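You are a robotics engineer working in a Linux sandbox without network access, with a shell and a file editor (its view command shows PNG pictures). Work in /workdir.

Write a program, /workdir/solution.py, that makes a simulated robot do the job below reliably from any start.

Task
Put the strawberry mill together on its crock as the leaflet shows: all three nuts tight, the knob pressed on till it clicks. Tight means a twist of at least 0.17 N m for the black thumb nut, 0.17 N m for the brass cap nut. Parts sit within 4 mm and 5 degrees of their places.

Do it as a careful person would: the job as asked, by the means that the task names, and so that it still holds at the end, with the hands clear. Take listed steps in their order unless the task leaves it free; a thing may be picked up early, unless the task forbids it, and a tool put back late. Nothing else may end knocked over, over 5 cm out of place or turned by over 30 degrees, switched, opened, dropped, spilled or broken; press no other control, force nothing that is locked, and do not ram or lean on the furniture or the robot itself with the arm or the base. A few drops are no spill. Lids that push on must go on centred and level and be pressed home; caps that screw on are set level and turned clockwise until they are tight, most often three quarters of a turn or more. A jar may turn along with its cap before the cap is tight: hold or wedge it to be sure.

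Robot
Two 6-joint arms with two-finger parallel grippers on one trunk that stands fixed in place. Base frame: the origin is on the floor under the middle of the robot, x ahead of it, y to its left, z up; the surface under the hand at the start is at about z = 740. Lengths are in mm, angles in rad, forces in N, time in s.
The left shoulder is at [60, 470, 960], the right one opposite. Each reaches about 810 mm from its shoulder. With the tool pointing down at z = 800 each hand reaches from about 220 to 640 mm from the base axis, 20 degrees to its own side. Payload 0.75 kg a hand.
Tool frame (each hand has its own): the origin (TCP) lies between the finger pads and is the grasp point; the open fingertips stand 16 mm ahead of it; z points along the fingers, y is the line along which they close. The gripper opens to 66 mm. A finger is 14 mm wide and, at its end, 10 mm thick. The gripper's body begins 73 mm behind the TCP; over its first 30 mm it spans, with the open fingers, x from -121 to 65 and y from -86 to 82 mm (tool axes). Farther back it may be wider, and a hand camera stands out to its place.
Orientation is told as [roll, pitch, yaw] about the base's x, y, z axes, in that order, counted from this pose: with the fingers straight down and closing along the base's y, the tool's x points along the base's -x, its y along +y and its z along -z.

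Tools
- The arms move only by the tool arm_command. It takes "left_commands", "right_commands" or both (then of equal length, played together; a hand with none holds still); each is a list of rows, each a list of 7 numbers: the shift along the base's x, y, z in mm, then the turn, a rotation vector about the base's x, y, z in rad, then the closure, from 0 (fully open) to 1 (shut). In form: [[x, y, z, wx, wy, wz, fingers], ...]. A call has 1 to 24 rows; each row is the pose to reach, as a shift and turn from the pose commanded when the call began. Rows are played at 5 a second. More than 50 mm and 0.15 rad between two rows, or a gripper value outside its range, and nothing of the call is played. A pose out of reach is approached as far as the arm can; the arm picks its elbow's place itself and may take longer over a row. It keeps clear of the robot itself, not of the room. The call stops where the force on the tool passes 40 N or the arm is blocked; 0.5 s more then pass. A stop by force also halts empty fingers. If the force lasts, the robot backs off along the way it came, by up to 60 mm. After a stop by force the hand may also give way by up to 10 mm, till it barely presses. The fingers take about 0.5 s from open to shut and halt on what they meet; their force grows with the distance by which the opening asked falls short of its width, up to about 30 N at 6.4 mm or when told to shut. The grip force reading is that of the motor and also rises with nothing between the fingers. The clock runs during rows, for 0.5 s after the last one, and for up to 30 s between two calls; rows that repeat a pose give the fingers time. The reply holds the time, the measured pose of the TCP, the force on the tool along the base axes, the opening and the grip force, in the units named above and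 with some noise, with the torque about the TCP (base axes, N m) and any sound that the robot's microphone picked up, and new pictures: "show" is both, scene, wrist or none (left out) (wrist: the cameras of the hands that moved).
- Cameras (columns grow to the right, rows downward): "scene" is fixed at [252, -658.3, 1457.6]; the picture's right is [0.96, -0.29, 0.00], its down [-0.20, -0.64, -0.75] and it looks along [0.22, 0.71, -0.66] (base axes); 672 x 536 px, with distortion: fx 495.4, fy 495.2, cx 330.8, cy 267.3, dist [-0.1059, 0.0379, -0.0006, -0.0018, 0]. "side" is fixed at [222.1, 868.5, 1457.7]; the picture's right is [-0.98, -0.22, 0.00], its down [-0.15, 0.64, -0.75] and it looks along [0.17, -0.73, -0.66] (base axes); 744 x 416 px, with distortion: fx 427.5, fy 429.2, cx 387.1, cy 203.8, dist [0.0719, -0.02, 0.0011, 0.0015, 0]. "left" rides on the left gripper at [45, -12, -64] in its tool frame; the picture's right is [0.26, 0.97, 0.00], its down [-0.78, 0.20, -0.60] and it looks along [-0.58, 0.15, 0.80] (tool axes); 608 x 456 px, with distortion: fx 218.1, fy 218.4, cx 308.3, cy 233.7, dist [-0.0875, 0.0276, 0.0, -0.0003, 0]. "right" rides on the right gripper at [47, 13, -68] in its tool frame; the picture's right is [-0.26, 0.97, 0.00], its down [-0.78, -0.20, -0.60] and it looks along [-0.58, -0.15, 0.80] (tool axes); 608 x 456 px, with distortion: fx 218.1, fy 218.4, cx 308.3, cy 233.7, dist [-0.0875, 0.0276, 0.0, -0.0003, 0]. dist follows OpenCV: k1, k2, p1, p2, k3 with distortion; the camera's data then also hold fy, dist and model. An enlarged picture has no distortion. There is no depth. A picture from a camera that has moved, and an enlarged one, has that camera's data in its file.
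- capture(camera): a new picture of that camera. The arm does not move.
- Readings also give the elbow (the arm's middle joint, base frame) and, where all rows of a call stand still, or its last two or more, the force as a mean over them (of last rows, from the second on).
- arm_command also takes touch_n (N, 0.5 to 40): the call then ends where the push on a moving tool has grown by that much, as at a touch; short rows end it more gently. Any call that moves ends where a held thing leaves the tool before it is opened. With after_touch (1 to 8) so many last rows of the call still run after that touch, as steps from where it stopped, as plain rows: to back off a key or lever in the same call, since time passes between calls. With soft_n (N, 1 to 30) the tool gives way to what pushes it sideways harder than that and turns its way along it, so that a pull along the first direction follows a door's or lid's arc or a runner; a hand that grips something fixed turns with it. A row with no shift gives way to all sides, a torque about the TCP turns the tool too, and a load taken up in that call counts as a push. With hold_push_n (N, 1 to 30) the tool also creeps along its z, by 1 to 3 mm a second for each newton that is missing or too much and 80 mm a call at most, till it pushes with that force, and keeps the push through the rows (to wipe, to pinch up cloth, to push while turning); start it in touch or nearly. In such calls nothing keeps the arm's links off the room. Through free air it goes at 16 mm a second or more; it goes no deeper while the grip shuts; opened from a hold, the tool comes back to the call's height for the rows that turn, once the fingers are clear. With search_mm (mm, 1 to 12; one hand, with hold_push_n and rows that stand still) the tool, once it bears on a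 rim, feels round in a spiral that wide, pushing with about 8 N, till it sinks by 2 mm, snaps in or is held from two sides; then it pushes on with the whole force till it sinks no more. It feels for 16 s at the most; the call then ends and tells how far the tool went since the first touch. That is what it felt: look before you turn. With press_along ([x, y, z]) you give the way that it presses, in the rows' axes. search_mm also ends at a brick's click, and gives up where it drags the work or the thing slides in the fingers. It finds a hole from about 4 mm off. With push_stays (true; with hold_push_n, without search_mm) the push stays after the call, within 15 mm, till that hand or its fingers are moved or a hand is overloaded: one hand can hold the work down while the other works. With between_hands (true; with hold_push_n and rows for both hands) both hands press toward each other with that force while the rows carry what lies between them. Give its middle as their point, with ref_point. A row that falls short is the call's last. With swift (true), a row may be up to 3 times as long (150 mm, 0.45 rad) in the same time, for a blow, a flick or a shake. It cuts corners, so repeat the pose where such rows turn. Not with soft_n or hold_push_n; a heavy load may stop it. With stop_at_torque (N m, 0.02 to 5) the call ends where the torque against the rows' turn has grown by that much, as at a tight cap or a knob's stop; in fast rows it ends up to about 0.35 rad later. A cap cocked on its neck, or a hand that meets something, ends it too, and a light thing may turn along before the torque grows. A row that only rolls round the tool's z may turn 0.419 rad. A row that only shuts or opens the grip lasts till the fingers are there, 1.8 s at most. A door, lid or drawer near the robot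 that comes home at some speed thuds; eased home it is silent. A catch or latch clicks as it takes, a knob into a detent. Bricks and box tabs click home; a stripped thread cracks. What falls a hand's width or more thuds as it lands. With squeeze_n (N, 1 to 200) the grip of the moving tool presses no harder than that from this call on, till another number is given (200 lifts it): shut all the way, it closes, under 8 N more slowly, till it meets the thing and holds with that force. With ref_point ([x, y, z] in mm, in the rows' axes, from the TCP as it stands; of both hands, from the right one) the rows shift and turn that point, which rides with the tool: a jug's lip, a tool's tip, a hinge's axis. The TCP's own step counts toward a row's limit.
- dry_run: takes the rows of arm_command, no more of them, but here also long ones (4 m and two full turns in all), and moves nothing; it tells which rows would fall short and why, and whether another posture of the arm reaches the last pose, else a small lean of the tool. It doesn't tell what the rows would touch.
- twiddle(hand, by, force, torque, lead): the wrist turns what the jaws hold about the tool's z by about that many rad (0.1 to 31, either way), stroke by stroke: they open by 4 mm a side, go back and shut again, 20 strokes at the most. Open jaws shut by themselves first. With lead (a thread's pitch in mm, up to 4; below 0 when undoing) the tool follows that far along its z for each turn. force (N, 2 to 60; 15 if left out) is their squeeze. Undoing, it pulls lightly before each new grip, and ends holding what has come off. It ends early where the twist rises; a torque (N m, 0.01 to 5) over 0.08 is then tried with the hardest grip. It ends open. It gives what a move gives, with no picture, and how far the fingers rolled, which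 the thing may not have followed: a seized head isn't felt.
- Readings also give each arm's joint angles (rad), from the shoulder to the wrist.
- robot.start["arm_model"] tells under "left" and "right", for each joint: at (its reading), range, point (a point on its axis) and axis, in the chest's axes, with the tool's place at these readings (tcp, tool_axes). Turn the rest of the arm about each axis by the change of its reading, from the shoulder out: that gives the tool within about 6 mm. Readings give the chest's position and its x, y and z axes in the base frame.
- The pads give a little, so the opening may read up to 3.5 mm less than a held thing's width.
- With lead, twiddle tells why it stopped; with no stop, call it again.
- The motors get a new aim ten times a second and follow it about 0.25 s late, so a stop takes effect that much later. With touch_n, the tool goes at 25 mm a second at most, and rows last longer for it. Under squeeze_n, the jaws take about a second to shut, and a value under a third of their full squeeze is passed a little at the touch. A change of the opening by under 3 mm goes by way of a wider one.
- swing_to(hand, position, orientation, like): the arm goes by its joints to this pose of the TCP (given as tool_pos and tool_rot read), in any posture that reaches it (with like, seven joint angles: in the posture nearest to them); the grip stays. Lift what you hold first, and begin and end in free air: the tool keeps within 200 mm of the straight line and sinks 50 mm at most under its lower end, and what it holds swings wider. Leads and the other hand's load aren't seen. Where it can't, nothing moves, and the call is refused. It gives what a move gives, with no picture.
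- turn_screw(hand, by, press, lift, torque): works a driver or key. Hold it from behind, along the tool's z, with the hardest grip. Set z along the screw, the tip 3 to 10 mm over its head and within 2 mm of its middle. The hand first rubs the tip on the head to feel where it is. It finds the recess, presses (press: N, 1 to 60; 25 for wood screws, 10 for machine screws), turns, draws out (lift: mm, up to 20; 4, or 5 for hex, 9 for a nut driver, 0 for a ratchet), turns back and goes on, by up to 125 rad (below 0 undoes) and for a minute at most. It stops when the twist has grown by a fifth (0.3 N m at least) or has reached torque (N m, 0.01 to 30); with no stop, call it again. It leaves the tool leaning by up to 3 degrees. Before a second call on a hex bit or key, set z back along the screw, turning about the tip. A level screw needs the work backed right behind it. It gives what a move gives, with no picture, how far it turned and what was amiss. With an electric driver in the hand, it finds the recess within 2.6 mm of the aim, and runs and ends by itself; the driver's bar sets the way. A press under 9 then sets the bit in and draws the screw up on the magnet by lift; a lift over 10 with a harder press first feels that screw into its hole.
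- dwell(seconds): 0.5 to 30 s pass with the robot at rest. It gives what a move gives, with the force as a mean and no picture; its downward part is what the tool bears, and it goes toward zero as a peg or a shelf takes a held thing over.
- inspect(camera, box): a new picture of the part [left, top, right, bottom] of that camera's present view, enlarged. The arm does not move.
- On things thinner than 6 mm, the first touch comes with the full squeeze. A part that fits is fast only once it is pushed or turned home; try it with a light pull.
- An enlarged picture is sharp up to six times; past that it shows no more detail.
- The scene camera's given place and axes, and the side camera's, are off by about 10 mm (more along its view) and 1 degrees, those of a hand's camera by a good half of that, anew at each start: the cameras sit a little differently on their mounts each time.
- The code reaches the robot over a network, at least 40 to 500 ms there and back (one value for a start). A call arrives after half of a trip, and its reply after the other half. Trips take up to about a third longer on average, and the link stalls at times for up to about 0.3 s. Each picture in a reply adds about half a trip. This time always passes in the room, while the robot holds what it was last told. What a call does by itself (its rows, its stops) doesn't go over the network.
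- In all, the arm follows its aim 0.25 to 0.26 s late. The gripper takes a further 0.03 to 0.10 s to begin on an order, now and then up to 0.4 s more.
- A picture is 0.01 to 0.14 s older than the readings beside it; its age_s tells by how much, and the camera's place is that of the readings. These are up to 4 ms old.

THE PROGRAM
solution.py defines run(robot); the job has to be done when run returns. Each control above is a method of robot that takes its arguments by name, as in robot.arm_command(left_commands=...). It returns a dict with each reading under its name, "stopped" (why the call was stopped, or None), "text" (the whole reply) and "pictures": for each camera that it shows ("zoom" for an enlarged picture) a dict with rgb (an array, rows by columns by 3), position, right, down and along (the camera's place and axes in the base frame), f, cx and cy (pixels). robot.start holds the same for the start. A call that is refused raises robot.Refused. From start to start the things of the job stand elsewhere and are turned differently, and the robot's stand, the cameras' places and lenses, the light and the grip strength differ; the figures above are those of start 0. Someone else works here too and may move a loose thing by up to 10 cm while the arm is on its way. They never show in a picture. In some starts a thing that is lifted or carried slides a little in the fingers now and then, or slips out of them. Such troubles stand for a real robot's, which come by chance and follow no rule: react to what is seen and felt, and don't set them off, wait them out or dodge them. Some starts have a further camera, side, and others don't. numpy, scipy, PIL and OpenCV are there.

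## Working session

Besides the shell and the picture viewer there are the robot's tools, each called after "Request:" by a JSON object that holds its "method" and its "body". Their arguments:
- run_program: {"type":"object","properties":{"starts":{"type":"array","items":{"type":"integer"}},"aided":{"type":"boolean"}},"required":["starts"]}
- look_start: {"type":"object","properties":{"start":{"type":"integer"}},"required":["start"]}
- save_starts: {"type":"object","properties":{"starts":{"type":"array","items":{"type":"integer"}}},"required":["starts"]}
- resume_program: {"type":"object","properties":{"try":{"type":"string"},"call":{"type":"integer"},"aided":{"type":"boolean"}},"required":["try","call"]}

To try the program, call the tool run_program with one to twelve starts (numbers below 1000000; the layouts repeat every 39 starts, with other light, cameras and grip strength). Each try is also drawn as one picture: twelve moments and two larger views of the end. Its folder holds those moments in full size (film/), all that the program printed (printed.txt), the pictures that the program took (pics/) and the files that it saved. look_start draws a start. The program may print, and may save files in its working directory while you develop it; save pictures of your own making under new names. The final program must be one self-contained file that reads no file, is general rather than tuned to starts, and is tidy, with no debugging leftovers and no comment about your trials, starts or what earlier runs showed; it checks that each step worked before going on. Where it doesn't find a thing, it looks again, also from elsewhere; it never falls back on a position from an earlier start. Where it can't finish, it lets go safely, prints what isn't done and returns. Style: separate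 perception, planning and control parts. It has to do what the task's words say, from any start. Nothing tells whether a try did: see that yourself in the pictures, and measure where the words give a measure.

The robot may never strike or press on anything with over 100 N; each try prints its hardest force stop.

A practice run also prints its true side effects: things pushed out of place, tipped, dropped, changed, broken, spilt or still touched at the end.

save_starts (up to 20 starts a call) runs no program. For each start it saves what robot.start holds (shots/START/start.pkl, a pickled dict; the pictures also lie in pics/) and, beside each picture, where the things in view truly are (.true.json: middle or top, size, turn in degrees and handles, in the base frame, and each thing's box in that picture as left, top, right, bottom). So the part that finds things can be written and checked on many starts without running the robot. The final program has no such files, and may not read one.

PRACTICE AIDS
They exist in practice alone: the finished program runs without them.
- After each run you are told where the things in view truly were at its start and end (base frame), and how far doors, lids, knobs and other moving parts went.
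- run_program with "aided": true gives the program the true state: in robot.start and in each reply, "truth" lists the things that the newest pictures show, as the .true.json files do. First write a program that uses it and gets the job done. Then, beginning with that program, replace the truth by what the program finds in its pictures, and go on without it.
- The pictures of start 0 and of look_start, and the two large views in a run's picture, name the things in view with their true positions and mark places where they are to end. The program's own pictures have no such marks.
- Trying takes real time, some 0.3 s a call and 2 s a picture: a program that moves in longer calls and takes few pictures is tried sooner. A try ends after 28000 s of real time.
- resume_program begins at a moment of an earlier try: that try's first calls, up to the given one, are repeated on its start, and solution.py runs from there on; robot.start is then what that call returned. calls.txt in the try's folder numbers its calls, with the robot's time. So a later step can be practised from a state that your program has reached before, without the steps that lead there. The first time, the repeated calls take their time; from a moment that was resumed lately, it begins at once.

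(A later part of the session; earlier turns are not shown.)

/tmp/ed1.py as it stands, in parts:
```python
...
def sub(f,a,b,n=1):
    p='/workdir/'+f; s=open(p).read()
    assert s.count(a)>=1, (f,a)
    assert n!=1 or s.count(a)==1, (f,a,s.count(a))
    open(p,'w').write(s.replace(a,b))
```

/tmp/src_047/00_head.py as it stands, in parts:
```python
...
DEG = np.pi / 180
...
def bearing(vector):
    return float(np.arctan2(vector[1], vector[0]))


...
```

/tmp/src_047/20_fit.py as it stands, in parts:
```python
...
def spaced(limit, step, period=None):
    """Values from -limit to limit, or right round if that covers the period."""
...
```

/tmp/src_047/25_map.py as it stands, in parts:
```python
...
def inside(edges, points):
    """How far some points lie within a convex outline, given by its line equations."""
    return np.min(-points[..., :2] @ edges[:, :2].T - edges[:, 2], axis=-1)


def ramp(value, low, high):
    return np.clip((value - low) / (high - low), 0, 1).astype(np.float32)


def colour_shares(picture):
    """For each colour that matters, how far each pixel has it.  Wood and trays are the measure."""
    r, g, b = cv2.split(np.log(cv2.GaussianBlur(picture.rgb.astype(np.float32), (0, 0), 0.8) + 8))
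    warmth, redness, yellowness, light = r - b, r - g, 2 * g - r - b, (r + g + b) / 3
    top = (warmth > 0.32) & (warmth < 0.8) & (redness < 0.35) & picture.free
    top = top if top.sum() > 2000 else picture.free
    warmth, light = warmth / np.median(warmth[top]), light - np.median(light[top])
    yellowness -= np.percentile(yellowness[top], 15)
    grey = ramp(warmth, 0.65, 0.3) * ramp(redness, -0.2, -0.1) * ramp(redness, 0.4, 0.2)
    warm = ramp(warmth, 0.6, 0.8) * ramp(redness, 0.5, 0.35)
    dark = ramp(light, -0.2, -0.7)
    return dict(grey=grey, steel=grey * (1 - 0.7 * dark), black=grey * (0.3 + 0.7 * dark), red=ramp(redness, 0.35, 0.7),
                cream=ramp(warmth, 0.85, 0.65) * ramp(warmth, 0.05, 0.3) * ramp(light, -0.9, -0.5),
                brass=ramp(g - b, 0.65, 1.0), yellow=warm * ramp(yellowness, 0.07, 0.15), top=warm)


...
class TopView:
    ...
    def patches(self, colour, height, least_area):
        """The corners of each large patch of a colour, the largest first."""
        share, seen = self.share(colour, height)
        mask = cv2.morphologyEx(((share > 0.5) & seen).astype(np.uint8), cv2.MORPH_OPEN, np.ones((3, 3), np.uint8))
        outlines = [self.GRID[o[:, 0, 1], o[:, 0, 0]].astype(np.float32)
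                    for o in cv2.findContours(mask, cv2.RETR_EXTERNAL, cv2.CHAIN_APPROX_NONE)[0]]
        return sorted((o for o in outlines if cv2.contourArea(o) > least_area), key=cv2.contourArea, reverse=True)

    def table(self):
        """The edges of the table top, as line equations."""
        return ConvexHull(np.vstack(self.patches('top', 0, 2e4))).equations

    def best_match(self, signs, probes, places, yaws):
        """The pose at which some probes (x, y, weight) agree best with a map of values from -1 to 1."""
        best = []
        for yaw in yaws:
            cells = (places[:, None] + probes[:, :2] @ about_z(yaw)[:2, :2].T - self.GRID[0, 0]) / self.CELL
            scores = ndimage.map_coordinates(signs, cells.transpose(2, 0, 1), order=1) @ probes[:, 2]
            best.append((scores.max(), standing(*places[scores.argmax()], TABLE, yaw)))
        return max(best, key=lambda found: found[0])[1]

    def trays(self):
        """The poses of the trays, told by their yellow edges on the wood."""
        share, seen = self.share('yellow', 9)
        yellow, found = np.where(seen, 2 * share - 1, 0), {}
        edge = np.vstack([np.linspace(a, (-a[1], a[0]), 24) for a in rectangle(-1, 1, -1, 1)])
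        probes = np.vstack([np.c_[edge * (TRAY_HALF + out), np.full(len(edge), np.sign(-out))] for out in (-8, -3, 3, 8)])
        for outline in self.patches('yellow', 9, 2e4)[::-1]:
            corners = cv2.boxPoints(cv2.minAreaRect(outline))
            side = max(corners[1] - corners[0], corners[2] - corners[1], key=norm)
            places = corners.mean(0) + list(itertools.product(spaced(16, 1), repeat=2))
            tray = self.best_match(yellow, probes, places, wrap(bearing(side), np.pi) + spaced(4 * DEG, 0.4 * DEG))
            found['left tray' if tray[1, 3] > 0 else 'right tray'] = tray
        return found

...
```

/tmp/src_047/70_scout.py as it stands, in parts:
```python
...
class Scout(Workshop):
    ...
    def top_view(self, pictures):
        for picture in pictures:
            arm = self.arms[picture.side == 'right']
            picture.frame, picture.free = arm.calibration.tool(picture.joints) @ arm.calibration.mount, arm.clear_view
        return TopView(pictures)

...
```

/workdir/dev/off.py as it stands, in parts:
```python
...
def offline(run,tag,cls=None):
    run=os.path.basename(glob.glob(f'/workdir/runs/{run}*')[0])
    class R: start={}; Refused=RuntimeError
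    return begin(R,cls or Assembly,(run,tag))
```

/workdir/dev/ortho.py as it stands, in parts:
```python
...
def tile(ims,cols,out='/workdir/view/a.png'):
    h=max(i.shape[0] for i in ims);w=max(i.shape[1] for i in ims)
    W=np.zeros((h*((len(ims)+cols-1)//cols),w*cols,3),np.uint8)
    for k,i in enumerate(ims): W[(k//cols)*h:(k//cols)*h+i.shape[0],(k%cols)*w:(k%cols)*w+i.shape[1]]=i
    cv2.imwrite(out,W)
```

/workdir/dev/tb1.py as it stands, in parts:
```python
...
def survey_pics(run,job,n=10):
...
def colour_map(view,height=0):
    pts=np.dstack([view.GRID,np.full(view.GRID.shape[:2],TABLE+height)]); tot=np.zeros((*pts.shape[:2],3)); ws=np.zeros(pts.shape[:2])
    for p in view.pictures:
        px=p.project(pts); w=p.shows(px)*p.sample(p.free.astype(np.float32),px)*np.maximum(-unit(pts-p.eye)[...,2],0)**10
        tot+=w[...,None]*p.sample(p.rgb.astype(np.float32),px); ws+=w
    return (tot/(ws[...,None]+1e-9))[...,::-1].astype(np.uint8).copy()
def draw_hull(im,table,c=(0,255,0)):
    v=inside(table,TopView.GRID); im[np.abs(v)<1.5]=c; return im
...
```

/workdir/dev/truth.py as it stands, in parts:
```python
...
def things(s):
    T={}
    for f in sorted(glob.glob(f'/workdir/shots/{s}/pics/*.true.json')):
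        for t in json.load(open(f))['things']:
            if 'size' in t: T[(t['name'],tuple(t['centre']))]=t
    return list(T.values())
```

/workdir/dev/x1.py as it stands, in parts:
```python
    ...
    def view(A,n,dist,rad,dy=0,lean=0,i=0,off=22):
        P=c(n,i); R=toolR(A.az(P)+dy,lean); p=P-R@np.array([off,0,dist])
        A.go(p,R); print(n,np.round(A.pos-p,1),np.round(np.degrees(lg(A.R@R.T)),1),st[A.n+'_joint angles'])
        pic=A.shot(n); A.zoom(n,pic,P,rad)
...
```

```bash
cd /workdir; cat src/85_fastening.py src/15_parts.py
```

```text
# =============================================================================
# Making parts fast
# =============================================================================

TIGHT = 0.26            # the twist that is aimed at, in N m
LEAST_TWIST = 0.19      # what will do where the fingers slip before that
NUT_OPENING = 39.0
NUT_WIDTH = 17.0        # the least opening that the fingers read on a nut or the knob


class Fastener(Fitter):
    """Screws the nuts down and presses the knob on."""

    def over(self, arm, name, height):
        """The upright tool pose with the fingertips this high over a part's foot."""
        upright = turn_between(arm.tool[:3, 2], -UP) @ arm.tool[:3, :3]
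        return pose(self.world.frame(name)[:3, 3] + (height + TIP) * UP, upright)

    def above_seat(self, name):
        return self.world.frame(name)[2, 3] - self.seats(name)[0][2, 3]

    def reach_for(self, name):
        """Bring an open hand over a nut or the knob that is already on its pin; give the arm."""
        place = self.world.frame(name)[:3, 3]
        arm = self.planner.nearest(place)
        self.park(self.other(arm))
        arm.set_gap(NUT_OPENING)
        self.travel(arm, pose(place + 75 * UP, pointing(bearing(place - arm.shoulder), 0)))
        self.look_at_mill(arm, Doubt(14, 5, 1 * DEG, 6 * DEG))
        arm.settle(self.over(arm, name, 20 + 16 * (name == 'knob')), within=1.5, height=2)
        return arm

    def take(self, arm, name, roll):
        """Roll the open hand to an angle and shut it on a nut or the knob that is on its pin."""
        arm.roll_to(roll, **FAST)
        for doubt in (Doubt(6, 3, 1 * DEG), Doubt(18, 6, 1 * DEG)):
            fit = self.sight(arm, [self.world.things[name]], doubt)
            if fit.score > GOOD_FIT - 0.1:
                break
        else:
            self.mill.remove(name)
            self.lose(name)
        self.world.put(name, levelled(name, fit.move @ self.world.frame(name)))
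        log('nut at', (self.world.frame(name)[:3, 3] - self.seats(name)[0][:3, 3]).round(1), [t[1:] for t in truths([name.split()[-1]]) if t[4][1] > 800])  #dev
        arm.settle(self.over(arm, name, 12 if name == 'knob' else 6), within=1, height=1.5)
        arm.set_gap(0)
        if arm.gap < NUT_WIDTH:
            raise Setback(f'the fingers missed the {name}')
        arm.follow([arm.joints], force=-3 * UP, free=False, step=8)

    def let_go(self, arm, name):
        arm.ease()
        arm.set_gap(NUT_OPENING)
        arm.glide(self.over(arm, name, 8))

    def wring(self, arm, end):
        """Turn a nut that binds on by small steps, up to a roll angle; True if the twist shows it to be tight."""
        twists = []
        while arm.roll > end and (len(twists) < 3 or twists[-1] > 0.1):
            arm.roll_by(-0.03)
            twists.append(arm.twist)
            log('nudge', arm.roll, arm.twist, arm.reading('ft_torque')[2])  #dev
            if len(twists) > 1 and min(twists[-2:]) > TIGHT:
                return True
            if len(twists) == 10:
                return np.median(twists[-6:]) > LEAST_TWIST
        return False

    def stroke(self, arm, end, pace):
        """Turn a nut clockwise, as far as a roll angle; True if it got tight.

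        Slow strokes go in short legs, so that a tight nut cannot take the crock far round with it.
        """
        legs = 1 if pace is FAST else int((arm.roll - end) / 0.6) + 1
        for aim in np.linspace(arm.roll, end, legs + 1)[1:]:
            ran_free = arm.roll_to(aim, stop_at_torque=BINDING, **pace)
            log('stroke', pace is FAST, ran_free, arm.roll, arm.twist, arm.reading('ft_torque')[2])  #dev
            if arm.gap < NUT_WIDTH:
                break
            if (not ran_free or arm.twist > BINDING) and self.wring(arm, end - 0.15):
                return True
        return False

    def screw_down(self, arm, name, low=-ROLL_LIMIT, high=ROLL_LIMIT):
        """Turn a nut stroke by stroke till it is tight.  The hand starts and ends open round it."""
        for _ in range(int(70 / (high - low))):
            self.take(arm, name, high)
            tight = self.stroke(arm, low, FAST if name != 'cap' and self.above_seat(name) > 2.8 else SLOW)
            self.let_go(arm, name)
            if tight and self.above_seat(name) > 4:
                raise Setback(f'the {name} binds high on its thread')
            if tight:
                return
        raise Setback(f'the {name} does not get tight')

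    def look_at_crank(self, arm):
        """See which way the crank points; give how far it has turned since it was last seen."""
        world = self.world
        shaft = world.frame('cap')[:3, 3]
        crank = Body(SHAPES['crank'], standing(*shaft[:2], self.seats('crank')[0][2, 3], yaw_of(world.frame('crank'))))
        for roll in (ROLL_LIMIT, 0.5, -1.8):
            arm.roll_to(roll, **FAST)
            fit = self.sight(arm, [crank], Doubt(3, 2, 3 * DEG, np.pi, crank.frame[:3, 3]), [world.things['cap']])
            if fit.score > POOR_FIT:
                turned = wrap(yaw_of(fit.move @ crank.frame) - yaw_of(world.frame('crank')))
                for name in ('paddle', 'crank'):
                    world.put(name, world.frame(name) @ standing(0, 0, 0, turned))
                log('crank', fit.score, yaw_of(world.frame('crank')) / DEG, truths(['crank', 'cap']))  #dev
                return turned
        raise Setback('the crank is not to be seen')

    def point_crank(self, arm, yaw, follows):
        """Turn the cap clockwise till the crank, which goes along once the cap is down, points a certain way."""
        lost = 0.0
        for count in range(16):
            turned = abs(self.look_at_crank(arm))
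            lost = lost + 8 * DEG if count and follows and turned < 3 * DEG else 0.0
            follows = follows or turned > 25 * DEG
            need = (yaw_of(self.world.frame('crank')) - yaw) % (2 * np.pi)
            if follows and abs(wrap(need)) < 7 * DEG:
                return
            self.take(arm, 'cap', ROLL_LIMIT)
            end = max(arm.roll - need - lost, -ROLL_LIMIT) if follows else -ROLL_LIMIT
            arm.roll_to(end, stop_at_torque=BINDING, **FAST if not follows and self.above_seat('cap') > 2 else {})
            self.let_go(arm, 'cap')
        raise Setback('the crank does not turn along with its cap')

    def hold_crank(self, arm):
        """Take the crank's end from the side."""
        crank, other = self.world.things['crank'], self.other(arm)
        joints = arm.calibration.joints_for(shifted(crank.frame @ CRANK_HOLD.tool @ pose((0, 0, -100)), 40 * UP))
        if joints is None:
            raise Setback('the other hand cannot reach the crank')
        arm.set_gap(50)
        arm.swing(arm.joints * (1, 1, 1, 0, 0, 1) - (0, 0, 0, 0, 0.4, 0))
        arm.follow([joints])
        for back, up, doubt in ((60, 22, Doubt(16, 10, 3 * DEG, 6 * DEG)), (25, 6, Doubt(5, 3, 1 * DEG, 3 * DEG))):
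            arm.settle(shifted(crank.frame @ CRANK_HOLD.tool @ pose((0, 0, -back)), up * UP), within=2, height=2)
            fit = self.sight(arm, [crank], doubt, self.in_view(arm, 'crank') + fingers_at(other.tool, other.gap))
            if fit.score > POOR_FIT:
                crank = crank.moved(fit.move)
        arm.settle(crank.frame @ CRANK_HOLD.tool, within=2, height=1.5)
        arm.set_gap(0)
        log('holding', arm.gap)  #dev
        if abs(arm.gap - CRANK_HOLD.width) > 4:
            raise Setback('the other hand missed the crank')

    def tighten_cap(self, arm):
        """Screw the cap down while the other hand holds the crank; then turn the crank over the bar."""
        holder = self.other(arm)
        yaw = self.planner.crank_turn(holder, self.world.frame('crank'))
        self.point_crank(arm, yaw, False)
        facing = wrap(arm.roll + yaw - bearing(arm.tool[:3, 0]))
        middle = np.clip(facing, -ROLL_LIMIT, ROLL_LIMIT)
        arm.roll_to(middle, **FAST)
        self.hold_crank(holder)
        self.screw_down(arm, 'cap', max(facing - 1.75, -ROLL_LIMIT), min(facing + 1.75, ROLL_LIMIT))
        arm.roll_to(middle, **FAST)
        self.withdraw(holder)
        bar = self.world.frame('bar')
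        self.point_crank(arm, yaw_of(bar) + np.pi * (bar[:3, 0] @ (arm.shoulder - bar[:3, 3]) < 0), True)

    def press_knob(self, arm):
        """Push the knob, which is in the fingers, down its pin till it clicks."""
        over_pin = arm.tool
        for force in (6, 10, 14, 18, 22, 26, 30):
            if self.link.clicked:
                break
            arm.glide(pose((*over_pin[:2, 3], arm.tool[2, 3]), over_pin[:3, :3]), force=-force * UP, free=False, step=8)
            log('push', force, arm.tool[2, 3] - over_pin[2, 3], arm.reading('contact_force').round(), truths(['knob', 'crank']))  #dev
        self.world.move(['knob'], pose(arm.tool[:3, 3] - over_pin[:3, 3]))
        if not self.link.clicked:
            raise Setback('the knob did not click')

    def fasten(self, arm, name):
        """Make a nut or the knob fast.  The hand is over it or, just after putting it on, shut on it."""
        if name == 'knob':
            if arm.closure < 1:
                self.take(arm, name, arm.roll)
            self.press_knob(arm)
        else:
            if arm.closure == 1:
                self.let_go(arm, name)
            if name == 'cap':
                self.tighten_cap(arm)
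            else:
                self.screw_down(arm, name)
        self.withdraw(arm)
        if name != 'knob' and self.view_from(arm, self.world.things['bar'].middle, 130, 5):
            self.look_at_mill(arm, Doubt(14, 5, 1 * DEG, 8 * DEG))

    def way_to_middle(self, arm):
        """The shift along the bar that would take the hopper to the middle of the crock, as seen from above."""
        arm.set_gap(FULL_GAP)
        self.view_from(arm, self.world.things['bar'].middle, 130, 5)
        self.look_at_mill(arm, Doubt(14, 5, 1 * DEG, 8 * DEG))
        hopper = self.world.frame('hopper')
        crock = Body(SHAPES['crock'], hopper @ inverse(pose(SEATS['hopper'].offset)))
        fit = self.sight(arm, [crock], Doubt(5, 0.5, 0.2 * DEG, 2 * DEG), self.in_view(arm, 'crock'))
        if fit.score < POOR_FIT:
            raise Setback('the crock is not to be seen under the hopper')
        self.world.put('crock', fit.move @ crock.frame)
        log('off middle', (carry(fit.move, crock.middle) - crock.middle) @ hopper[:3, :3], truths(['crock', 'hopper', 'cap']))  #dev
        return hopper[:3, 0] * (hopper[:3, 0] @ (carry(fit.move, crock.middle) - crock.middle))

    def centre_hopper(self):
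        """Screwing pushes the hopper to the end of its play in the crock; slide it back by the bar."""
        arm = self.planner.nearest(self.world.frame('bar')[:3, 3])
        for _ in range(3):
            way = self.way_to_middle(arm)
            hold = norm(way) > 1.3 and self.planner.bar_hold()
            if not hold:
                return
            arm = hold[1].arm
            self.close_in('bar', *hold)
            self.shove(arm, way, 0.8)
            self.withdraw(arm)


def crock_shape():
    s = Shape(1.5, np.pi)
    s.ring(69, 105, COOL, skip=lambda x, y: abs(y) < 22)
    s.ring(62.8, 105, -BRIGHT)
    s.wall(69, 8, 69, 100, weight=0.5)
    s.lathe([(0, 0), (63, 0), (69, 6), (69, 105), (65.9, 106), (62.8, 105), (62.8, 6), (0, 6)])
    ridge = [(14.35, 106), (17.35, 110.6), (21.9, 110.5)]
    for k in (1, -1):
        s.path([(k * 101.9, -k * 19, 102.8), (k * 101.9, k * 19, 102.8)], COOL, 2)
        s.prism(rectangle(k * 64, k * 101.5, -20.6, 20.6), 94, 104.5)
        for j in (1, -1):
            for y, z in ridge:
                s.path([(k * 76.5, j * y, z), (k * 99.5, j * y, z)], weight=2)
            for x in (76, 99.9):
                s.path([(k * x, j * y, z) for y, z in ridge], weight=2)
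            s.hull([(k * x, j * y, z) for x in (76, 99.9) for y, z in ridge + [(14.5, 104), (19, 104)]])
    return s


def hopper_shape():
    s = Shape(1.5, np.pi)
    s.ring(68, 49, COOL, skip=lambda x, y: abs(y) < 15)
    s.ring(57.7, 49, -COOL)
    s.ring(46.65, 2.9, COOL)
    s.ring(36.8, 2.9, -COOL)
    s.ring(68, 45.2, weight=0.3, skip=lambda x, y: abs(y) < 15)
    s.lathe([(36.8, 0), (48.7, 0), (60.5, 45.2), (68, 45.2), (68, 49), (57.7, 49), (46.65, 2.9), (36.8, 2.9)])
    for k in (1, -1):
        s.outline([(k * 66.5, -k * 13.3), (k * 99.8, -k * 13.3), (k * 99.8, k * 13.3), (k * 66.5, k * 13.3)],
                  48.6, COOL, closed=False)
        s.prism(rectangle(k * 63, k * 99.8, -13.3, 13.3), 45.2, 48.6)
        s.pin(3, 48.6, 62.8, 0.9, at=(k * STUD_X, 0))
    return s


def sieve_shape():
    s = Shape(0.8)
    s.ring(44.8, 3, COOL)
    s.ring(44.8, 0, weight=0.3)
    s.rod(44.8, 0, 3)
    s.pin(6, 3, 21, 1.8)
    return s


def paddle_shape():
    s = Shape(0.7, np.pi)
    s.ring(10.3, 24)
    s.wall(10.3, 6, 10.3, 24, weight=0.5)
    s.rod(10.3, 0, 24)
    s.wall(6, 24, 6, 52)
    s.ring(6, 52, weight=0.5)
    s.rod(6, 0, 52)
    corners = hexagon(9.6, -30 * DEG)
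    s.outline(corners, 60)
    s.prism(corners, 51, 60)
    for x, y in corners:
        s.path([(x, y, 52), (x, y, 60)])
    s.pin(2.85, 60, 67, 0.8)
    for start in (0, np.pi):
        rim = np.c_[arc(42, start, start + 120.5 * DEG, 13), np.linspace(3, 19, 13)]
        hub = rim * (0.25, 0.25, 1)
        s.path([hub[0], *rim, hub[-1]], DARK)
        for k in range(0, 12, 2):
            patch = np.vstack([rim[k:k + 3], hub[k:k + 3]])
            s.hull(np.vstack([patch - (0, 0, 0.5), patch - (0, 0, 3)]))
    return s


def bar_shape():
    s = Shape(1.0, np.pi)
    holes = [(0, 0, 6.95), (STUD_X, 0, 3.95), (-STUD_X, 0, 3.95)]
    for z, weight in ((6, 1.0), (0, 0.6)):
        for k in (1, -1):
            s.outline([(-k * 100, -k * 12.9), (k * 100, -k * 12.9)], z, RED, 0.4 * weight, closed=False)
            s.outline([(k * 100, -k * 12.9), (k * 100, k * 12.9)], z, RED, 1.5 * weight, closed=False)
        for x, y, radius in holes:
            s.ring(radius, z, -RED, 1.5, at=(x, y))
    s.prism(rectangle(-100, 100, -13, 13), 0, 6, holes)
    return s


def nut_shape():
    s = Shape(0.5)
    s.ring(12.1, 14, COOL)
    s.ring(3.25, 14, DARK)
    s.wall(12.4, 4.4, 12.4, 13.5, DARK)
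    s.ring(12.4, 4.4, DARK, 0.5)
    s.lathe([(0, 0), (8, 0), (8, 4.4), (12.4, 4.4), (12.4, 14), (0, 14)])
    return s


def drum_shape(radius, height, cue):
    """A plain upright cylinder with a chamfered top."""
    s = Shape(0.5)
    s.ring(radius - 1.2, height)
    s.ring(radius, height - 1.2, cue, 0.6)
    s.wall(radius, 0.5, radius, height - 1.2, cue)
    s.ring(radius, 0.5, cue, 0.5)
    s.lathe([(0, 0), (radius, 0), (radius, height - 1.2), (radius - 1.2, height), (0, height)])
    return s


def crank_shape():
    """The origin lies in the hexagon hole, and x points to the pin."""
    s = Shape(0.6, 2 * np.pi)
    half = arc(8.1, 0, 88.6 * DEG, 5, (58.0, 1.1)) + arc(5.25, 88.6 * DEG, np.pi, 5, (-5.9, 5.6))
    corners = half + [(x, -y) for x, y in half[::-1]]
    s.outline(corners, 8, COOL)
    s.outline(corners, 0, weight=0.3)
    s.outline(hexagon(10.35, 30 * DEG), 8, -COOL)
    s.prism(corners, 0, 8, [(0, 0, 5.4)])
    s.pin(4.0, 8, 26, 1.7, at=(CRANK_ARM, 0))
    return s


def peg_shape(radius, height, chamfer):
    s = Shape(0.25)
    s.pin(radius, 0, height, chamfer)
    return s


def tray_shape(depth, rests):
    """A tray, with x along its long side; rests holds the wooden pieces on it as (outline, height)."""
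    s = Shape(3.0, 2 * np.pi)
    x, y = TRAY_HALF
    s.prism(rectangle(-x, x, -y, y), 0, TRAY_FLOOR)
    for k in (1, -1):
        s.prism(rectangle(k * (x - RIM), k * x, -y, y), 0, depth)
        s.prism(rectangle(-x, x, k * (y - RIM), k * y), 0, depth)
    for corners, height in rests:
        s.prism(corners, 0, height)
    return s


def leaflet_shape():
    """The board that leans back; the origin is the middle of its foot."""
    s = Shape(3.0, 2 * np.pi)
    s.hull([(x, y, z) for x, z in ((0, 0), (195, 0), (195, 268), (0, 6)) for y in (-215, 215)])
    return s


def finger_shape(side):
    """One finger of the shut gripper, in the tool's frame; side is the sign of its y."""
    front, rear, outer = (8.35, 0, 16), (-1.55, 0, 16), (8.35, 1.6, 16)
    front_root, rear_root, outer_root = (18.3, 5.3, -35), (-22.4, 5.75, -45), (18.7, 23.9, -35)
    mirror = np.array([1, side, 1.0])
    s = Shape(0.8)
    s.path(np.array([front, rear]) * mirror, weight=3)
    for a, b, share in ((rear, rear_root, 0.7), (outer, outer_root, 0.6)):
        s.path(np.array([a, a + share * np.subtract(b, a)]) * mirror)
    s.hull(np.array([front, rear, outer, (-1.55, 1.6, 16), front_root, rear_root, outer_root, (-22.4, 26, -45),
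                     (21, 7, -44), (21, 26, -44), (18, 7, -60), (18, 26, -60), (-22, 7, -60), (-22, 26, -60)]) * mirror)
    return s


STUD_X = 86.0
CRANK_ARM = 56.0
TRAY_HALF, TRAY_FLOOR, RIM = np.array([160.0, 120.0]), 4.0, 5.0
SHAPES = dict(crock=crock_shape(), hopper=hopper_shape(), sieve=sieve_shape(), paddle=paddle_shape(),
              bar=bar_shape(), nut=nut_shape(), crank=crank_shape(),
              cap=drum_shape(11.5, 17, WARM), knob=drum_shape(11, 34, RED))
SHAPES.update({'left tray': tray_shape(18, [(rectangle(-90, -80, -65, -55), 20)]),
               'right tray': tray_shape(16, [(rectangle(x - 6, x + 6, 0, 100), 16) for x in (-50, 50)]
                                        + [(rectangle(x - 6, x + 6, -85, -35), 16) for x in (65, 95)]),
               'leaflet': leaflet_shape(), 'second nut': SHAPES['nut']})
SHAPES.update({'stud': peg_shape(3, 8.2, 0.9), 'thread': peg_shape(2.85, 7.4, 0.8), 'sieve pin': peg_shape(6, 18, 1.8)})
FINGERS = {side: finger_shape(side) for side in (1, -1)}


def fingers_at(tool, gap):
    return [Body(shape, tool @ pose((0, side * gap / 2, 0))) for side, shape in FINGERS.items()]
```

```bash
cd /workdir; cat dev/off.py; cat dev/lg.sh; python dev/tb1.py 047_start49 && echo ok
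```

```text
# offline: load a checkpoint without a robot
import os,glob; os.makedirs('/tmp/off',exist_ok=True); os.chdir('/tmp/off')
exec(open('/workdir/dev/lib.py').read()); exec(open('/workdir/dev/harness.py').read())
def offline(run,tag,cls=None):
    run=os.path.basename(glob.glob(f'/workdir/runs/{run}*')[0])
    class R: start={}; Refused=RuntimeError
    return begin(R,cls or Assembly,(run,tag))
lg () { awk -v a=$2 -v b=$3 '{n=substr($1,2)+0} /^\[/ && n>=a && n<=b' runs/$1/log.txt | grep -v pickle | cut -c1-${4:-130}; }
ev () { grep -E "^\[.*(shift|fetch|SETBACK|STOPPED|SOUND|workplace)" runs/$1/log.txt | grep -v pickle | cut -c1-${2:-120}; }
ok
```

View /workdir/view/a.png

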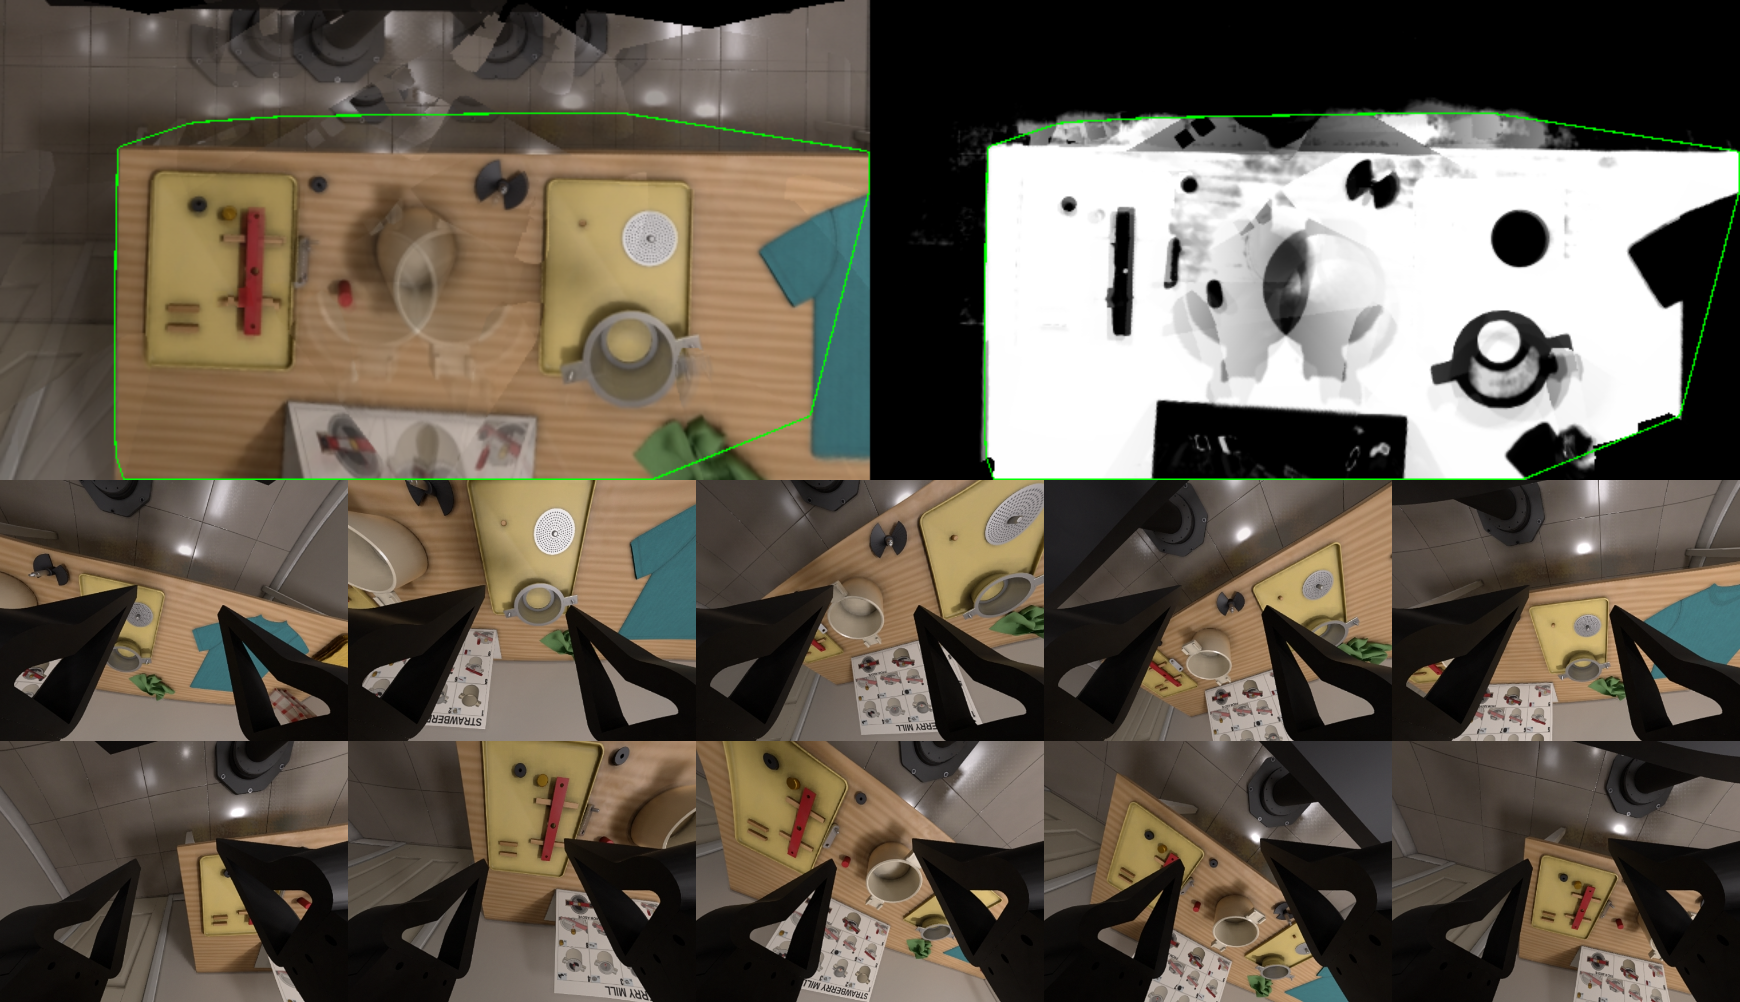

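```bash
cd /workdir; cat /tmp/ed1.py; cat dev/harness.py | head -120; cat dev/main.py; cat dev/lib.py; ls -d runs/04* | tr '\n' ' '; nproc
```

```text
import re
def sub(f,a,b,n=1):
    p='/workdir/'+f; s=open(p).read()
    assert s.count(a)>=1, (f,a)
    assert n!=1 or s.count(a)==1, (f,a,s.count(a))
    open(p,'w').write(s.replace(a,b))


import pickle, traceback, os, sys, time
np.set_printoptions(linewidth=200,suppress=True,precision=2)
NAMES={'stoneware crock':'crock','mill hopper':'hopper','sieve disc':'sieve','mill paddle':'paddle','red bridge bar':'bar','mill crank':'crank','black thumb nut':'nut','brass cap nut':'cap','red crank knob':'knob','yellow hopper tray':'left tray','yellow crank tray':'right tray','mill leaflet':'leaflet'}
SIX=np.array([1,1,1,57.3,57.3,57.3])
def true_frame(t):
    F=standing(t['centre'][0],t['centre'][1],t['foot_top_z'][0],t['yaw']*DEG)
    if 'tray' in t['name']: return F@standing(0,0,0,np.pi/2)
    if 'leaflet' in t['name']: return F@standing(0,0,0,np.pi/2)@pose([-96,0,0])
    return F@pose([-26.7,0,0]) if t['name']=='mill crank' else F
LOG=open('log.txt','w')
def log(*a): print(f'[{REC.count()}]',*[(round(x,2) if isinstance(x,float) else x) for x in a],file=LOG,flush=True)
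class Recorder:
    def __init__(s,robot,offset=0):
        s._r=robot; s.start=robot.start; s.Refused=robot.Refused; s.log=[('start',{},s._strip(robot.start))]; s.offset=offset; s.truth=robot.start.get('truth',[])
    def count(s): return s.offset+len(s.log)-1
    def _strip(s,r):
        r=dict(r); r['pictures']={k:{a:b for a,b in p.items() if a!='rgb'} for k,p in r.get('pictures',{}).items()}
        return r
    def __getattr__(s,name):
        def f(**k):
            r=getattr(s._r,name)(**k); s.log.append((name,k,s._strip(r)))
            if r.get('truth'): s.truth=r['truth']
            if r.get('stopped'): log('STOPPED',name,r['stopped'])
            for l in r['text'].split('\n'):
                if 'sound' in l or 'heard' in l or 'click' in l or 'thud' in l: log('SOUND',l)
            return r
        return f
    def save(s): pickle.dump(s.log,open('rec.pkl','wb'))
def overlay(pic,bodies=(),blockers=(),text=''):
    im=(255*(pic.rgb[:,:,::-1]/255.)**0.75).astype(np.uint8)
    if len(bodies):
        P=visible_edges(pic,bodies,blockers,300)[:,:3]
        for u,v in np.round(pic.project(P)).astype(int): im[min(v,im.shape[0]-1),max(u-1,0):u+1]=(0,255,0)
    cv2.putText(im,text,(3,14),0,.5,(0,0,0),3); cv2.putText(im,text,(3,14),0,.5,(255,255,255),1)
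    return im
def shape_name(shape):
    return next((n for n,s in SHAPES.items() if s is shape),None) or ('finger',next(k for k,s in FINGERS.items() if s is shape))
_locate=locate
def locate(picture,bodies,blockers,doubt,**k):
    t=time.process_time(); fit=_locate(picture,bodies,blockers,doubt); names='+'.join(shape_name(b.shape) for b in bodies)
    d=difference(np.eye(4),fit.move,bodies[0].middle)*SIX
    log('locate',names,fit.score,fit.count,d.round(1),time.process_time()-t)
    tag=f'fit{REC.count():04d}_{names}'
    while os.path.exists(tag+'.jpg'): tag+='_'
    cv2.imwrite(tag+'.jpg',overlay(picture,[b.moved(fit.move) for b in bodies],blockers,f'{REC.count()} {names} {fit.score:.2f} {fit.count}'),[1,92])
    pickle.dump(dict(pic={k:v for k,v in vars(picture).items() if k not in('_tones','rgb')},png=cv2.imencode('.png',picture.rgb)[1].tobytes(),bodies=[(shape_name(b.shape),b.frame) for b in bodies],blockers=[(shape_name(b.shape),b.frame) for b in blockers],doubt=vars(doubt),move=fit.move,score=fit.score),open(tag+'.pkl','wb'))
    return fit
def snapshot(job,tag):
    if tag=='map': log('world',{n:b.frame[:3,3].round().tolist() for n,b in job.world.things.items()})
    plain=lambda o,skip:{k:v for k,v in vars(o).items() if k not in skip}
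    pickle.dump(dict(call=REC.count(),start=FIRST,readings={k:v for k,v in job.link.readings.items() if k!='pictures'},
        job=plain(job,('link','arms','world','planner','pictures','latest')),
        world=plain(job.world,('things',)),things={n:b.frame for n,b in job.world.things.items()},
        arms=[(plain(a,('link','chain','calibration','lens','friction')),plain(a.calibration,('chain',))) for a in job.arms],friction=[vars(a.friction) for a in job.arms]),open(f'ck_{tag}.pkl','wb'))
    log('checkpoint',tag,'t',job.link.readings.get('time'),'cpu',round(time.process_time()),'MB',__import__('resource').getrusage(0).ru_maxrss//1024,time.strftime('%H:%M'))
def resumed(robot): return len(robot.start.get('pictures',()))<3
def begin(robot,cls,resume=None):
    global REC,FIRST
    if resume is None and resumed(robot):
        import glob
        found=[]
        for f in sorted(glob.glob('/workdir/runs/*/ck_*.pkl'))[::-1]:
            if f.split('/')[3]<'041': break
            r=pickle.load(open(f,'rb'))['readings']
            found.append((round(sum(norm(np.subtract(r[k],robot.start[k])) for k in('left_tool_pos','right_tool_pos','left_finger_gap','right_finger_gap')),0),-os.path.getmtime(f),f))
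        d,_,f=min(found); resume=f.split('/')[3],f.split('ck_')[1][:-4]; print('resumed',resume,d)
    if resume is None:
        REC=Recorder(robot); FIRST={k:v for k,v in robot.start.items() if k!='pictures'}; FIRST['pictures']={k:{**p,'rgb':np.zeros_like(p['rgb'][:,:,:1])} for k,p in robot.start['pictures'].items() if k in('left','right')}
        return cls(REC)
    ck=pickle.load(open(f'/workdir/runs/{resume[0]}/ck_{resume[1]}.pkl','rb')); FIRST=ck['start']
    REC=Recorder(robot,ck['call']); now=robot.start; REC.start=FIRST; job=cls(REC)
    job.link.readings.update(ck['readings']); job.link.readings.update(now)
    vars(job).update(ck['job']); vars(job.world).update(ck['world'])
    for n,F in ck['things'].items(): job.world.put(n,F)
    for a,(d,c) in zip(job.arms,ck['arms']): vars(a).update(d); vars(a.calibration).update(c); a.take_readings()
    for a,f in zip(job.arms,ck.get('friction',())): vars(a.friction).update(f)
    return job
def truths(name=None):
    return [(NAMES[t['name']],t['centre'],t.get('yaw'),t.get('tilt'),t.get('foot_top_z')) for t in REC.truth if t['name'] in NAMES and (name is None or NAMES[t['name']] in name)]
def side_shot(camera='scene',point=None,half=60):
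    """a zoomed picture from a fixed camera, for the developer's eyes"""
    d=json.load(open(f'/workdir/start0/pics/000_{camera}.json')); d['rgb']=np.zeros((9,9,3)); px=Picture(d).project(np.array(point,float))
    r=REC.inspect(camera=camera,box=[int(px[0]-half),int(px[1]-half*.75),int(px[0]+half),int(px[1]+half*.75)])
    cv2.imwrite(f'fit{REC.count():04d}_{camera}.jpg',overlay(Picture(r['pictures']['zoom']),text=str(REC.count())))
def err(A,seat):
    F=A.tool@A.grip; return (difference(seat,F,seat[:3,3])*SIX).round(1)
MOVES=open('moves.txt','w'); _follow=Arm.follow
def follow(self,waypoints,**k):
    q=self.joints; l=self.friction.lead.copy(); r=_follow(self,waypoints,**k); f=lambda v:' '.join(f'{x*1000:6.1f}' for x in v)
    print(REC.count(),self.side[0],'F' if k.get('free',True) else 'c',len(waypoints),'want',f(waypoints[-1]-q),'| miss',f(self.joints-waypoints[-1]),'| lead',f(self.friction.lead),'| band',f(self.friction.band),file=MOVES,flush=True); return r
Arm.follow=follow
import json
def run(robot):
    try: main(robot)
    except Exception: print(REC.count(),traceback.format_exc().strip().split('\n')[-1][:200]); log(traceback.format_exc())
    finally: REC.save()
def main(robot):
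    job=begin(robot,Assembly)
    job.build()
    if not job.undone: job.touch_up()
    job.stand_down()
    print('undone',job.undone,job.link.readings['time'])
import glob,pickle,json,sys,time
exec(''.join(open(f).read() for f in sorted(glob.glob('/workdir/src/*.py'))))
np.set_printoptions(linewidth=200,suppress=True,precision=2)
def tile(ims,cols,out='/workdir/view/a.png'):
    h=max(i.shape[0] for i in ims);w=max(i.shape[1] for i in ims)
    W=np.zeros((h*((len(ims)+cols-1)//cols),w*cols,3),np.uint8)
    for k,i in enumerate(ims): W[(k//cols)*h:(k//cols)*h+i.shape[0],(k%cols)*w:(k%cols)*w+i.shape[1]]=i
    cv2.imwrite(out,W)
def draw(pic,bodies=(),blockers=(),sc=1,col=(0,255,0),im=None,text=None):
    if im is None:
        im=(255*(pic.rgb[:,:,::-1]/255.)**0.75).astype(np.uint8)
        if sc!=1: im=cv2.resize(im,None,fx=sc,fy=sc,interpolation=cv2.INTER_CUBIC if sc>1 else cv2.INTER_AREA)
    if len(bodies):
        P=visible_edges(pic,bodies,blockers,500)[:,:3]
        for u,v in np.round((pic.project(P)+0.5)*sc-0.5).astype(int): im[min(v,im.shape[0]-1),max(u-1,0):u+1]=col
    if text: cv2.putText(im,text,(3,14),0,.5,(0,0,0),3); cv2.putText(im,text,(3,14),0,.5,(255,255,255),1)
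    return im
def unpack(r):
    r=dict(r); r['pictures']={k:{**{a:b for a,b in p.items() if a!='png'},'rgb':cv2.imdecode(np.frombuffer(p['png'],np.uint8),1)} for k,p in r['pictures'].items()}
    return r
NAMES={'stoneware crock':'crock','mill hopper':'hopper','sieve disc':'sieve','mill paddle':'paddle','red bridge bar':'bar','mill crank':'crank','black thumb nut':'nut','brass cap nut':'cap','red crank knob':'knob','yellow hopper tray':'tray','yellow crank tray':'tray','mill leaflet':'leaflet'}
def true_frame(t):
    F=standing(t['centre'][0],t['centre'][1],t['foot_top_z'][0],t['yaw']*DEG)
    return F@pose([-26.7,0,0]) if t['name']=='mill crank' else F
def load(run):
    """arms, pictures (with .side, .zoom, .gap), truth"""
    log=pickle.load(open(f'/workdir/runs/{run}/rec.pkl','rb'))
    class R: start=unpack(log[0][2])
    link=Link(R); arms={s:Arm(link,s) for s in('left','right')}; pics=[]; T={}
    for n,(name,k,r) in enumerate(log):
        for t in r.get('truth',[]):
            if t['name'] in NAMES: T[(t['name'],tuple(t['centre']))]=t
        if name in('capture','inspect') and k['camera'] in arms:
            rr=unpack(r); setattr(R,name,staticmethod(lambda rr=rr,**_:rr)); p=arms[k['camera']].photograph(np.zeros((2,3)) if name=='inspect' else None)
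            p.side=k['camera']; p.zoom=name=='inspect'; p.gap=arms[p.side].gap; p.call=n; pics.append(p)
        else: link.readings.update(r)
    return arms,pics,[(NAMES[t['name']],true_frame(t),t) for t in T.values()]
def shape_named(n): return FINGERS[n[1]] if isinstance(n,tuple) else SHAPES[n]
def loadfit(f):
    d=pickle.load(open(f,'rb')); p=Picture.__new__(Picture); vars(p).update(d['pic']); p._tones={}
    p.rgb=cv2.imdecode(np.frombuffer(d['png'],np.uint8),1); d['p']=p; d['file']=f
    d['B']=[Body(shape_named(n),F) for n,F in d['bodies']]; d['K']=[Body(shape_named(n),F) for n,F in d['blockers']]; d['D']=Doubt(**d['doubt'])
    return d
def ortho(pic,F,xs,ys,z,sc=8):
    g=np.stack(np.meshgrid(np.arange(xs[0],xs[1],1/sc),np.arange(ys[1],ys[0],-1/sc),[z]),-1)[:,:,0]
    im=pic.sample(pic.rgb,pic.project(carry(F,g)))[:,:,::-1].astype(float); lo,hi=np.percentile(im,(2,99.5)); im=np.clip((im-lo)/(hi-lo)*255,0,255).astype(np.uint8).copy()
    for x in range(int(np.ceil(xs[0]/10))*10,int(xs[1]),10):
        for y in range(int(np.ceil(ys[0]/10))*10,int(ys[1]),10): cv2.circle(im,(int((x-xs[0])*sc),int((ys[1]-y)*sc)),1,(0,0,255),-1)
        cv2.putText(im,str(x),(int((x-xs[0])*sc)-8,10),0,.35,(255,0,0))
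    for y in range(int(np.ceil(ys[0]/10))*10,int(ys[1]),10): cv2.putText(im,str(y),(0,int((ys[1]-y)*sc)+3),0,.35,(255,0,0))
    return im
from scipy.optimize import least_squares
_g=open('/workdir/dev/geo.py').read(); exec(_g[_g.index('def fitparams'):_g.index('def tru(')])
runs/040_start10 runs/040_start11 runs/040_start12 runs/040_start13 runs/040_start15 runs/040_start16 runs/040_start17 runs/040_start18 runs/040_start19 runs/040_start20 runs/040_start21 runs/040_start22 runs/041_start16 runs/041_start22 runs/041_start23 runs/041_start24 runs/041_start25 runs/041_start26 runs/041_start27 runs/041_start39 runs/041_start42 runs/041_start44 runs/041_start46 runs/041_start53 runs/042_start24 runs/043_start24 runs/044_start24 runs/045_start22 runs/045_start27 runs/045_start39 runs/045_start40 runs/045_start42 runs/045_start44 runs/045_start48 runs/045_start50 runs/045_start51 runs/045_start54 runs/045_start60 runs/045_start64 runs/046_start22 runs/047_start41 runs/047_start43 runs/047_start45 runs/047_start47 runs/047_start49 runs/047_start52 runs/047_start55 runs/047_start56 runs/047_start57 runs/047_start58 runs/047_start59 runs/047_start61 2
```

```bash
cd /workdir; python - <<'E'
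exec(open('/tmp/ed1.py').read())
sub('src/25_map.py',"""brass=ramp(g - b, 0.65, 1.0), yellow=warm * ramp(yellowness, 0.07, 0.15), top=warm)""",
"""brass=ramp(g - b, 0.65, 1.0), yellow=warm * ramp(yellowness, 0.07, 0.15),
                top=warm, lit=warm * ramp(light, -0.8, -0.4))""")
sub('src/25_map.py','''    def table(self):
        """The edges of the table top, as line equations."""
        return ConvexHull(np.vstack(self.patches('top', 0, 2e4))).equations

''','')
sub('src/25_map.py','''    def trays(self):''','''    def table(self):
        """The edges of the table top, as line equations.  The floor can look like wood, so the near edge is fitted as a line."""
        share, seen = self.share('lit', 0)
        probes = np.array([(x, y, np.sign(x)) for x in (-20, -6, 6, 20) for y in range(-500, 501, 20)], float)
        near = self.best_match(np.where(seen, 2 * share - 1, 0), probes, self.GRID[10:160, 280], spaced(12 * DEG, 0.3 * DEG))
        outline = ConvexHull(np.vstack(self.patches('lit', 0, 2e4))).equations
        return np.vstack([outline, (*-near[:2, 0], near[:2, 0] @ near[:2, 3])])

    def clutter(self, known):
        """Points of the large things on the table that are not among the known bodies."""
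        share, seen = self.share('top', 0, known)
        strange = cv2.morphologyEx(((share < 0.15) & seen).astype(np.uint8), cv2.MORPH_OPEN, np.ones((12, 12), np.uint8))
        return self.GRID[::2, ::2][strange[::2, ::2] > 0]

    def trays(self):''')
E
cat > dev/tb2.py <<'E'
__name__='x'
exec(open('/workdir/dev/tb1.py').read())
ims=[]
for run in sys.argv[1:]:
    try: job=offline(run,'map')
    except Exception as e: print(run,e); continue
    pics=survey_pics(run,job); view=job.top_view(pics); T=view.table()
    im=colour_map(view); draw_hull(im,job.world.table,(0,0,255)); draw_hull(im,T)
    C=view.clutter([b for n,b in job.world.things.items() if 'tray' not in n]); C=C[inside(T,C)>0]
    ij=((C-view.GRID[0,0])/view.CELL).round().astype(int); im[ij[:,0],ij[:,1]]=(255,0,255)
    line=np.c_[np.arange(150,600,1.),np.zeros(450)]; row=np.c_[np.full(700,500.),-np.arange(700.)]
    print(run,'front old',line[inside(job.world.table,line)>0][0,0],'new',line[inside(T,line)>0][0,0],'yaw',round(bearing(-T[-1,:2])/DEG,1),'right old',row[inside(job.world.table,row)>0][-1,1],'new',row[inside(T,row)>0][-1,1])
    cv2.putText(im,run,(3,14),0,.5,(255,255,255),1); ims.append(im[30:])
tile(ims,3)
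E
time python dev/tb2.py 047_start41 047_start43 047_start45 047_start47 047_start49 047_start52 047_start55 047_start56 047_start57 047_start58 047_start59 047_start61
```

```text
047_start41 front old 251.0 new 252.0 yaw -0.6 right old -363.0 new -355.0
047_start43 front old 249.0 new 251.0 yaw 0.0 right old -452.0 new -449.0
047_start45 front old 304.0 new 306.0 yaw 0.3 right old -549.0 new -549.0
047_start47 front old 319.0 new 351.0 yaw 0.3 right old -549.0 new -547.0
047_start49 front old 340.0 new 401.0 yaw -0.6 right old -507.0 new -505.0
047_start52 front old 247.0 new 251.0 yaw -0.3 right old -504.0 new -504.0
047_start55 front old 330.0 new 353.0 yaw -0.3 right old -554.0 new -554.0
047_start56 front old 317.0 new 346.0 yaw -0.3 right old -504.0 new -503.0
047_start57 front old 255.0 new 256.0 yaw 0.3 right old -397.0 new -397.0
047_start58 front old 301.0 new 303.0 yaw 0.3 right old -447.0 new -446.0
047_start59 front old 326.0 new 346.0 yaw 0.3 right old -549.0 new -549.0
047_start61 front old 257.0 new 258.0 yaw -0.3 right old -456.0 new -456.0
real	0m18.191s
user	0m18.964s
sys	0m0.501s
```

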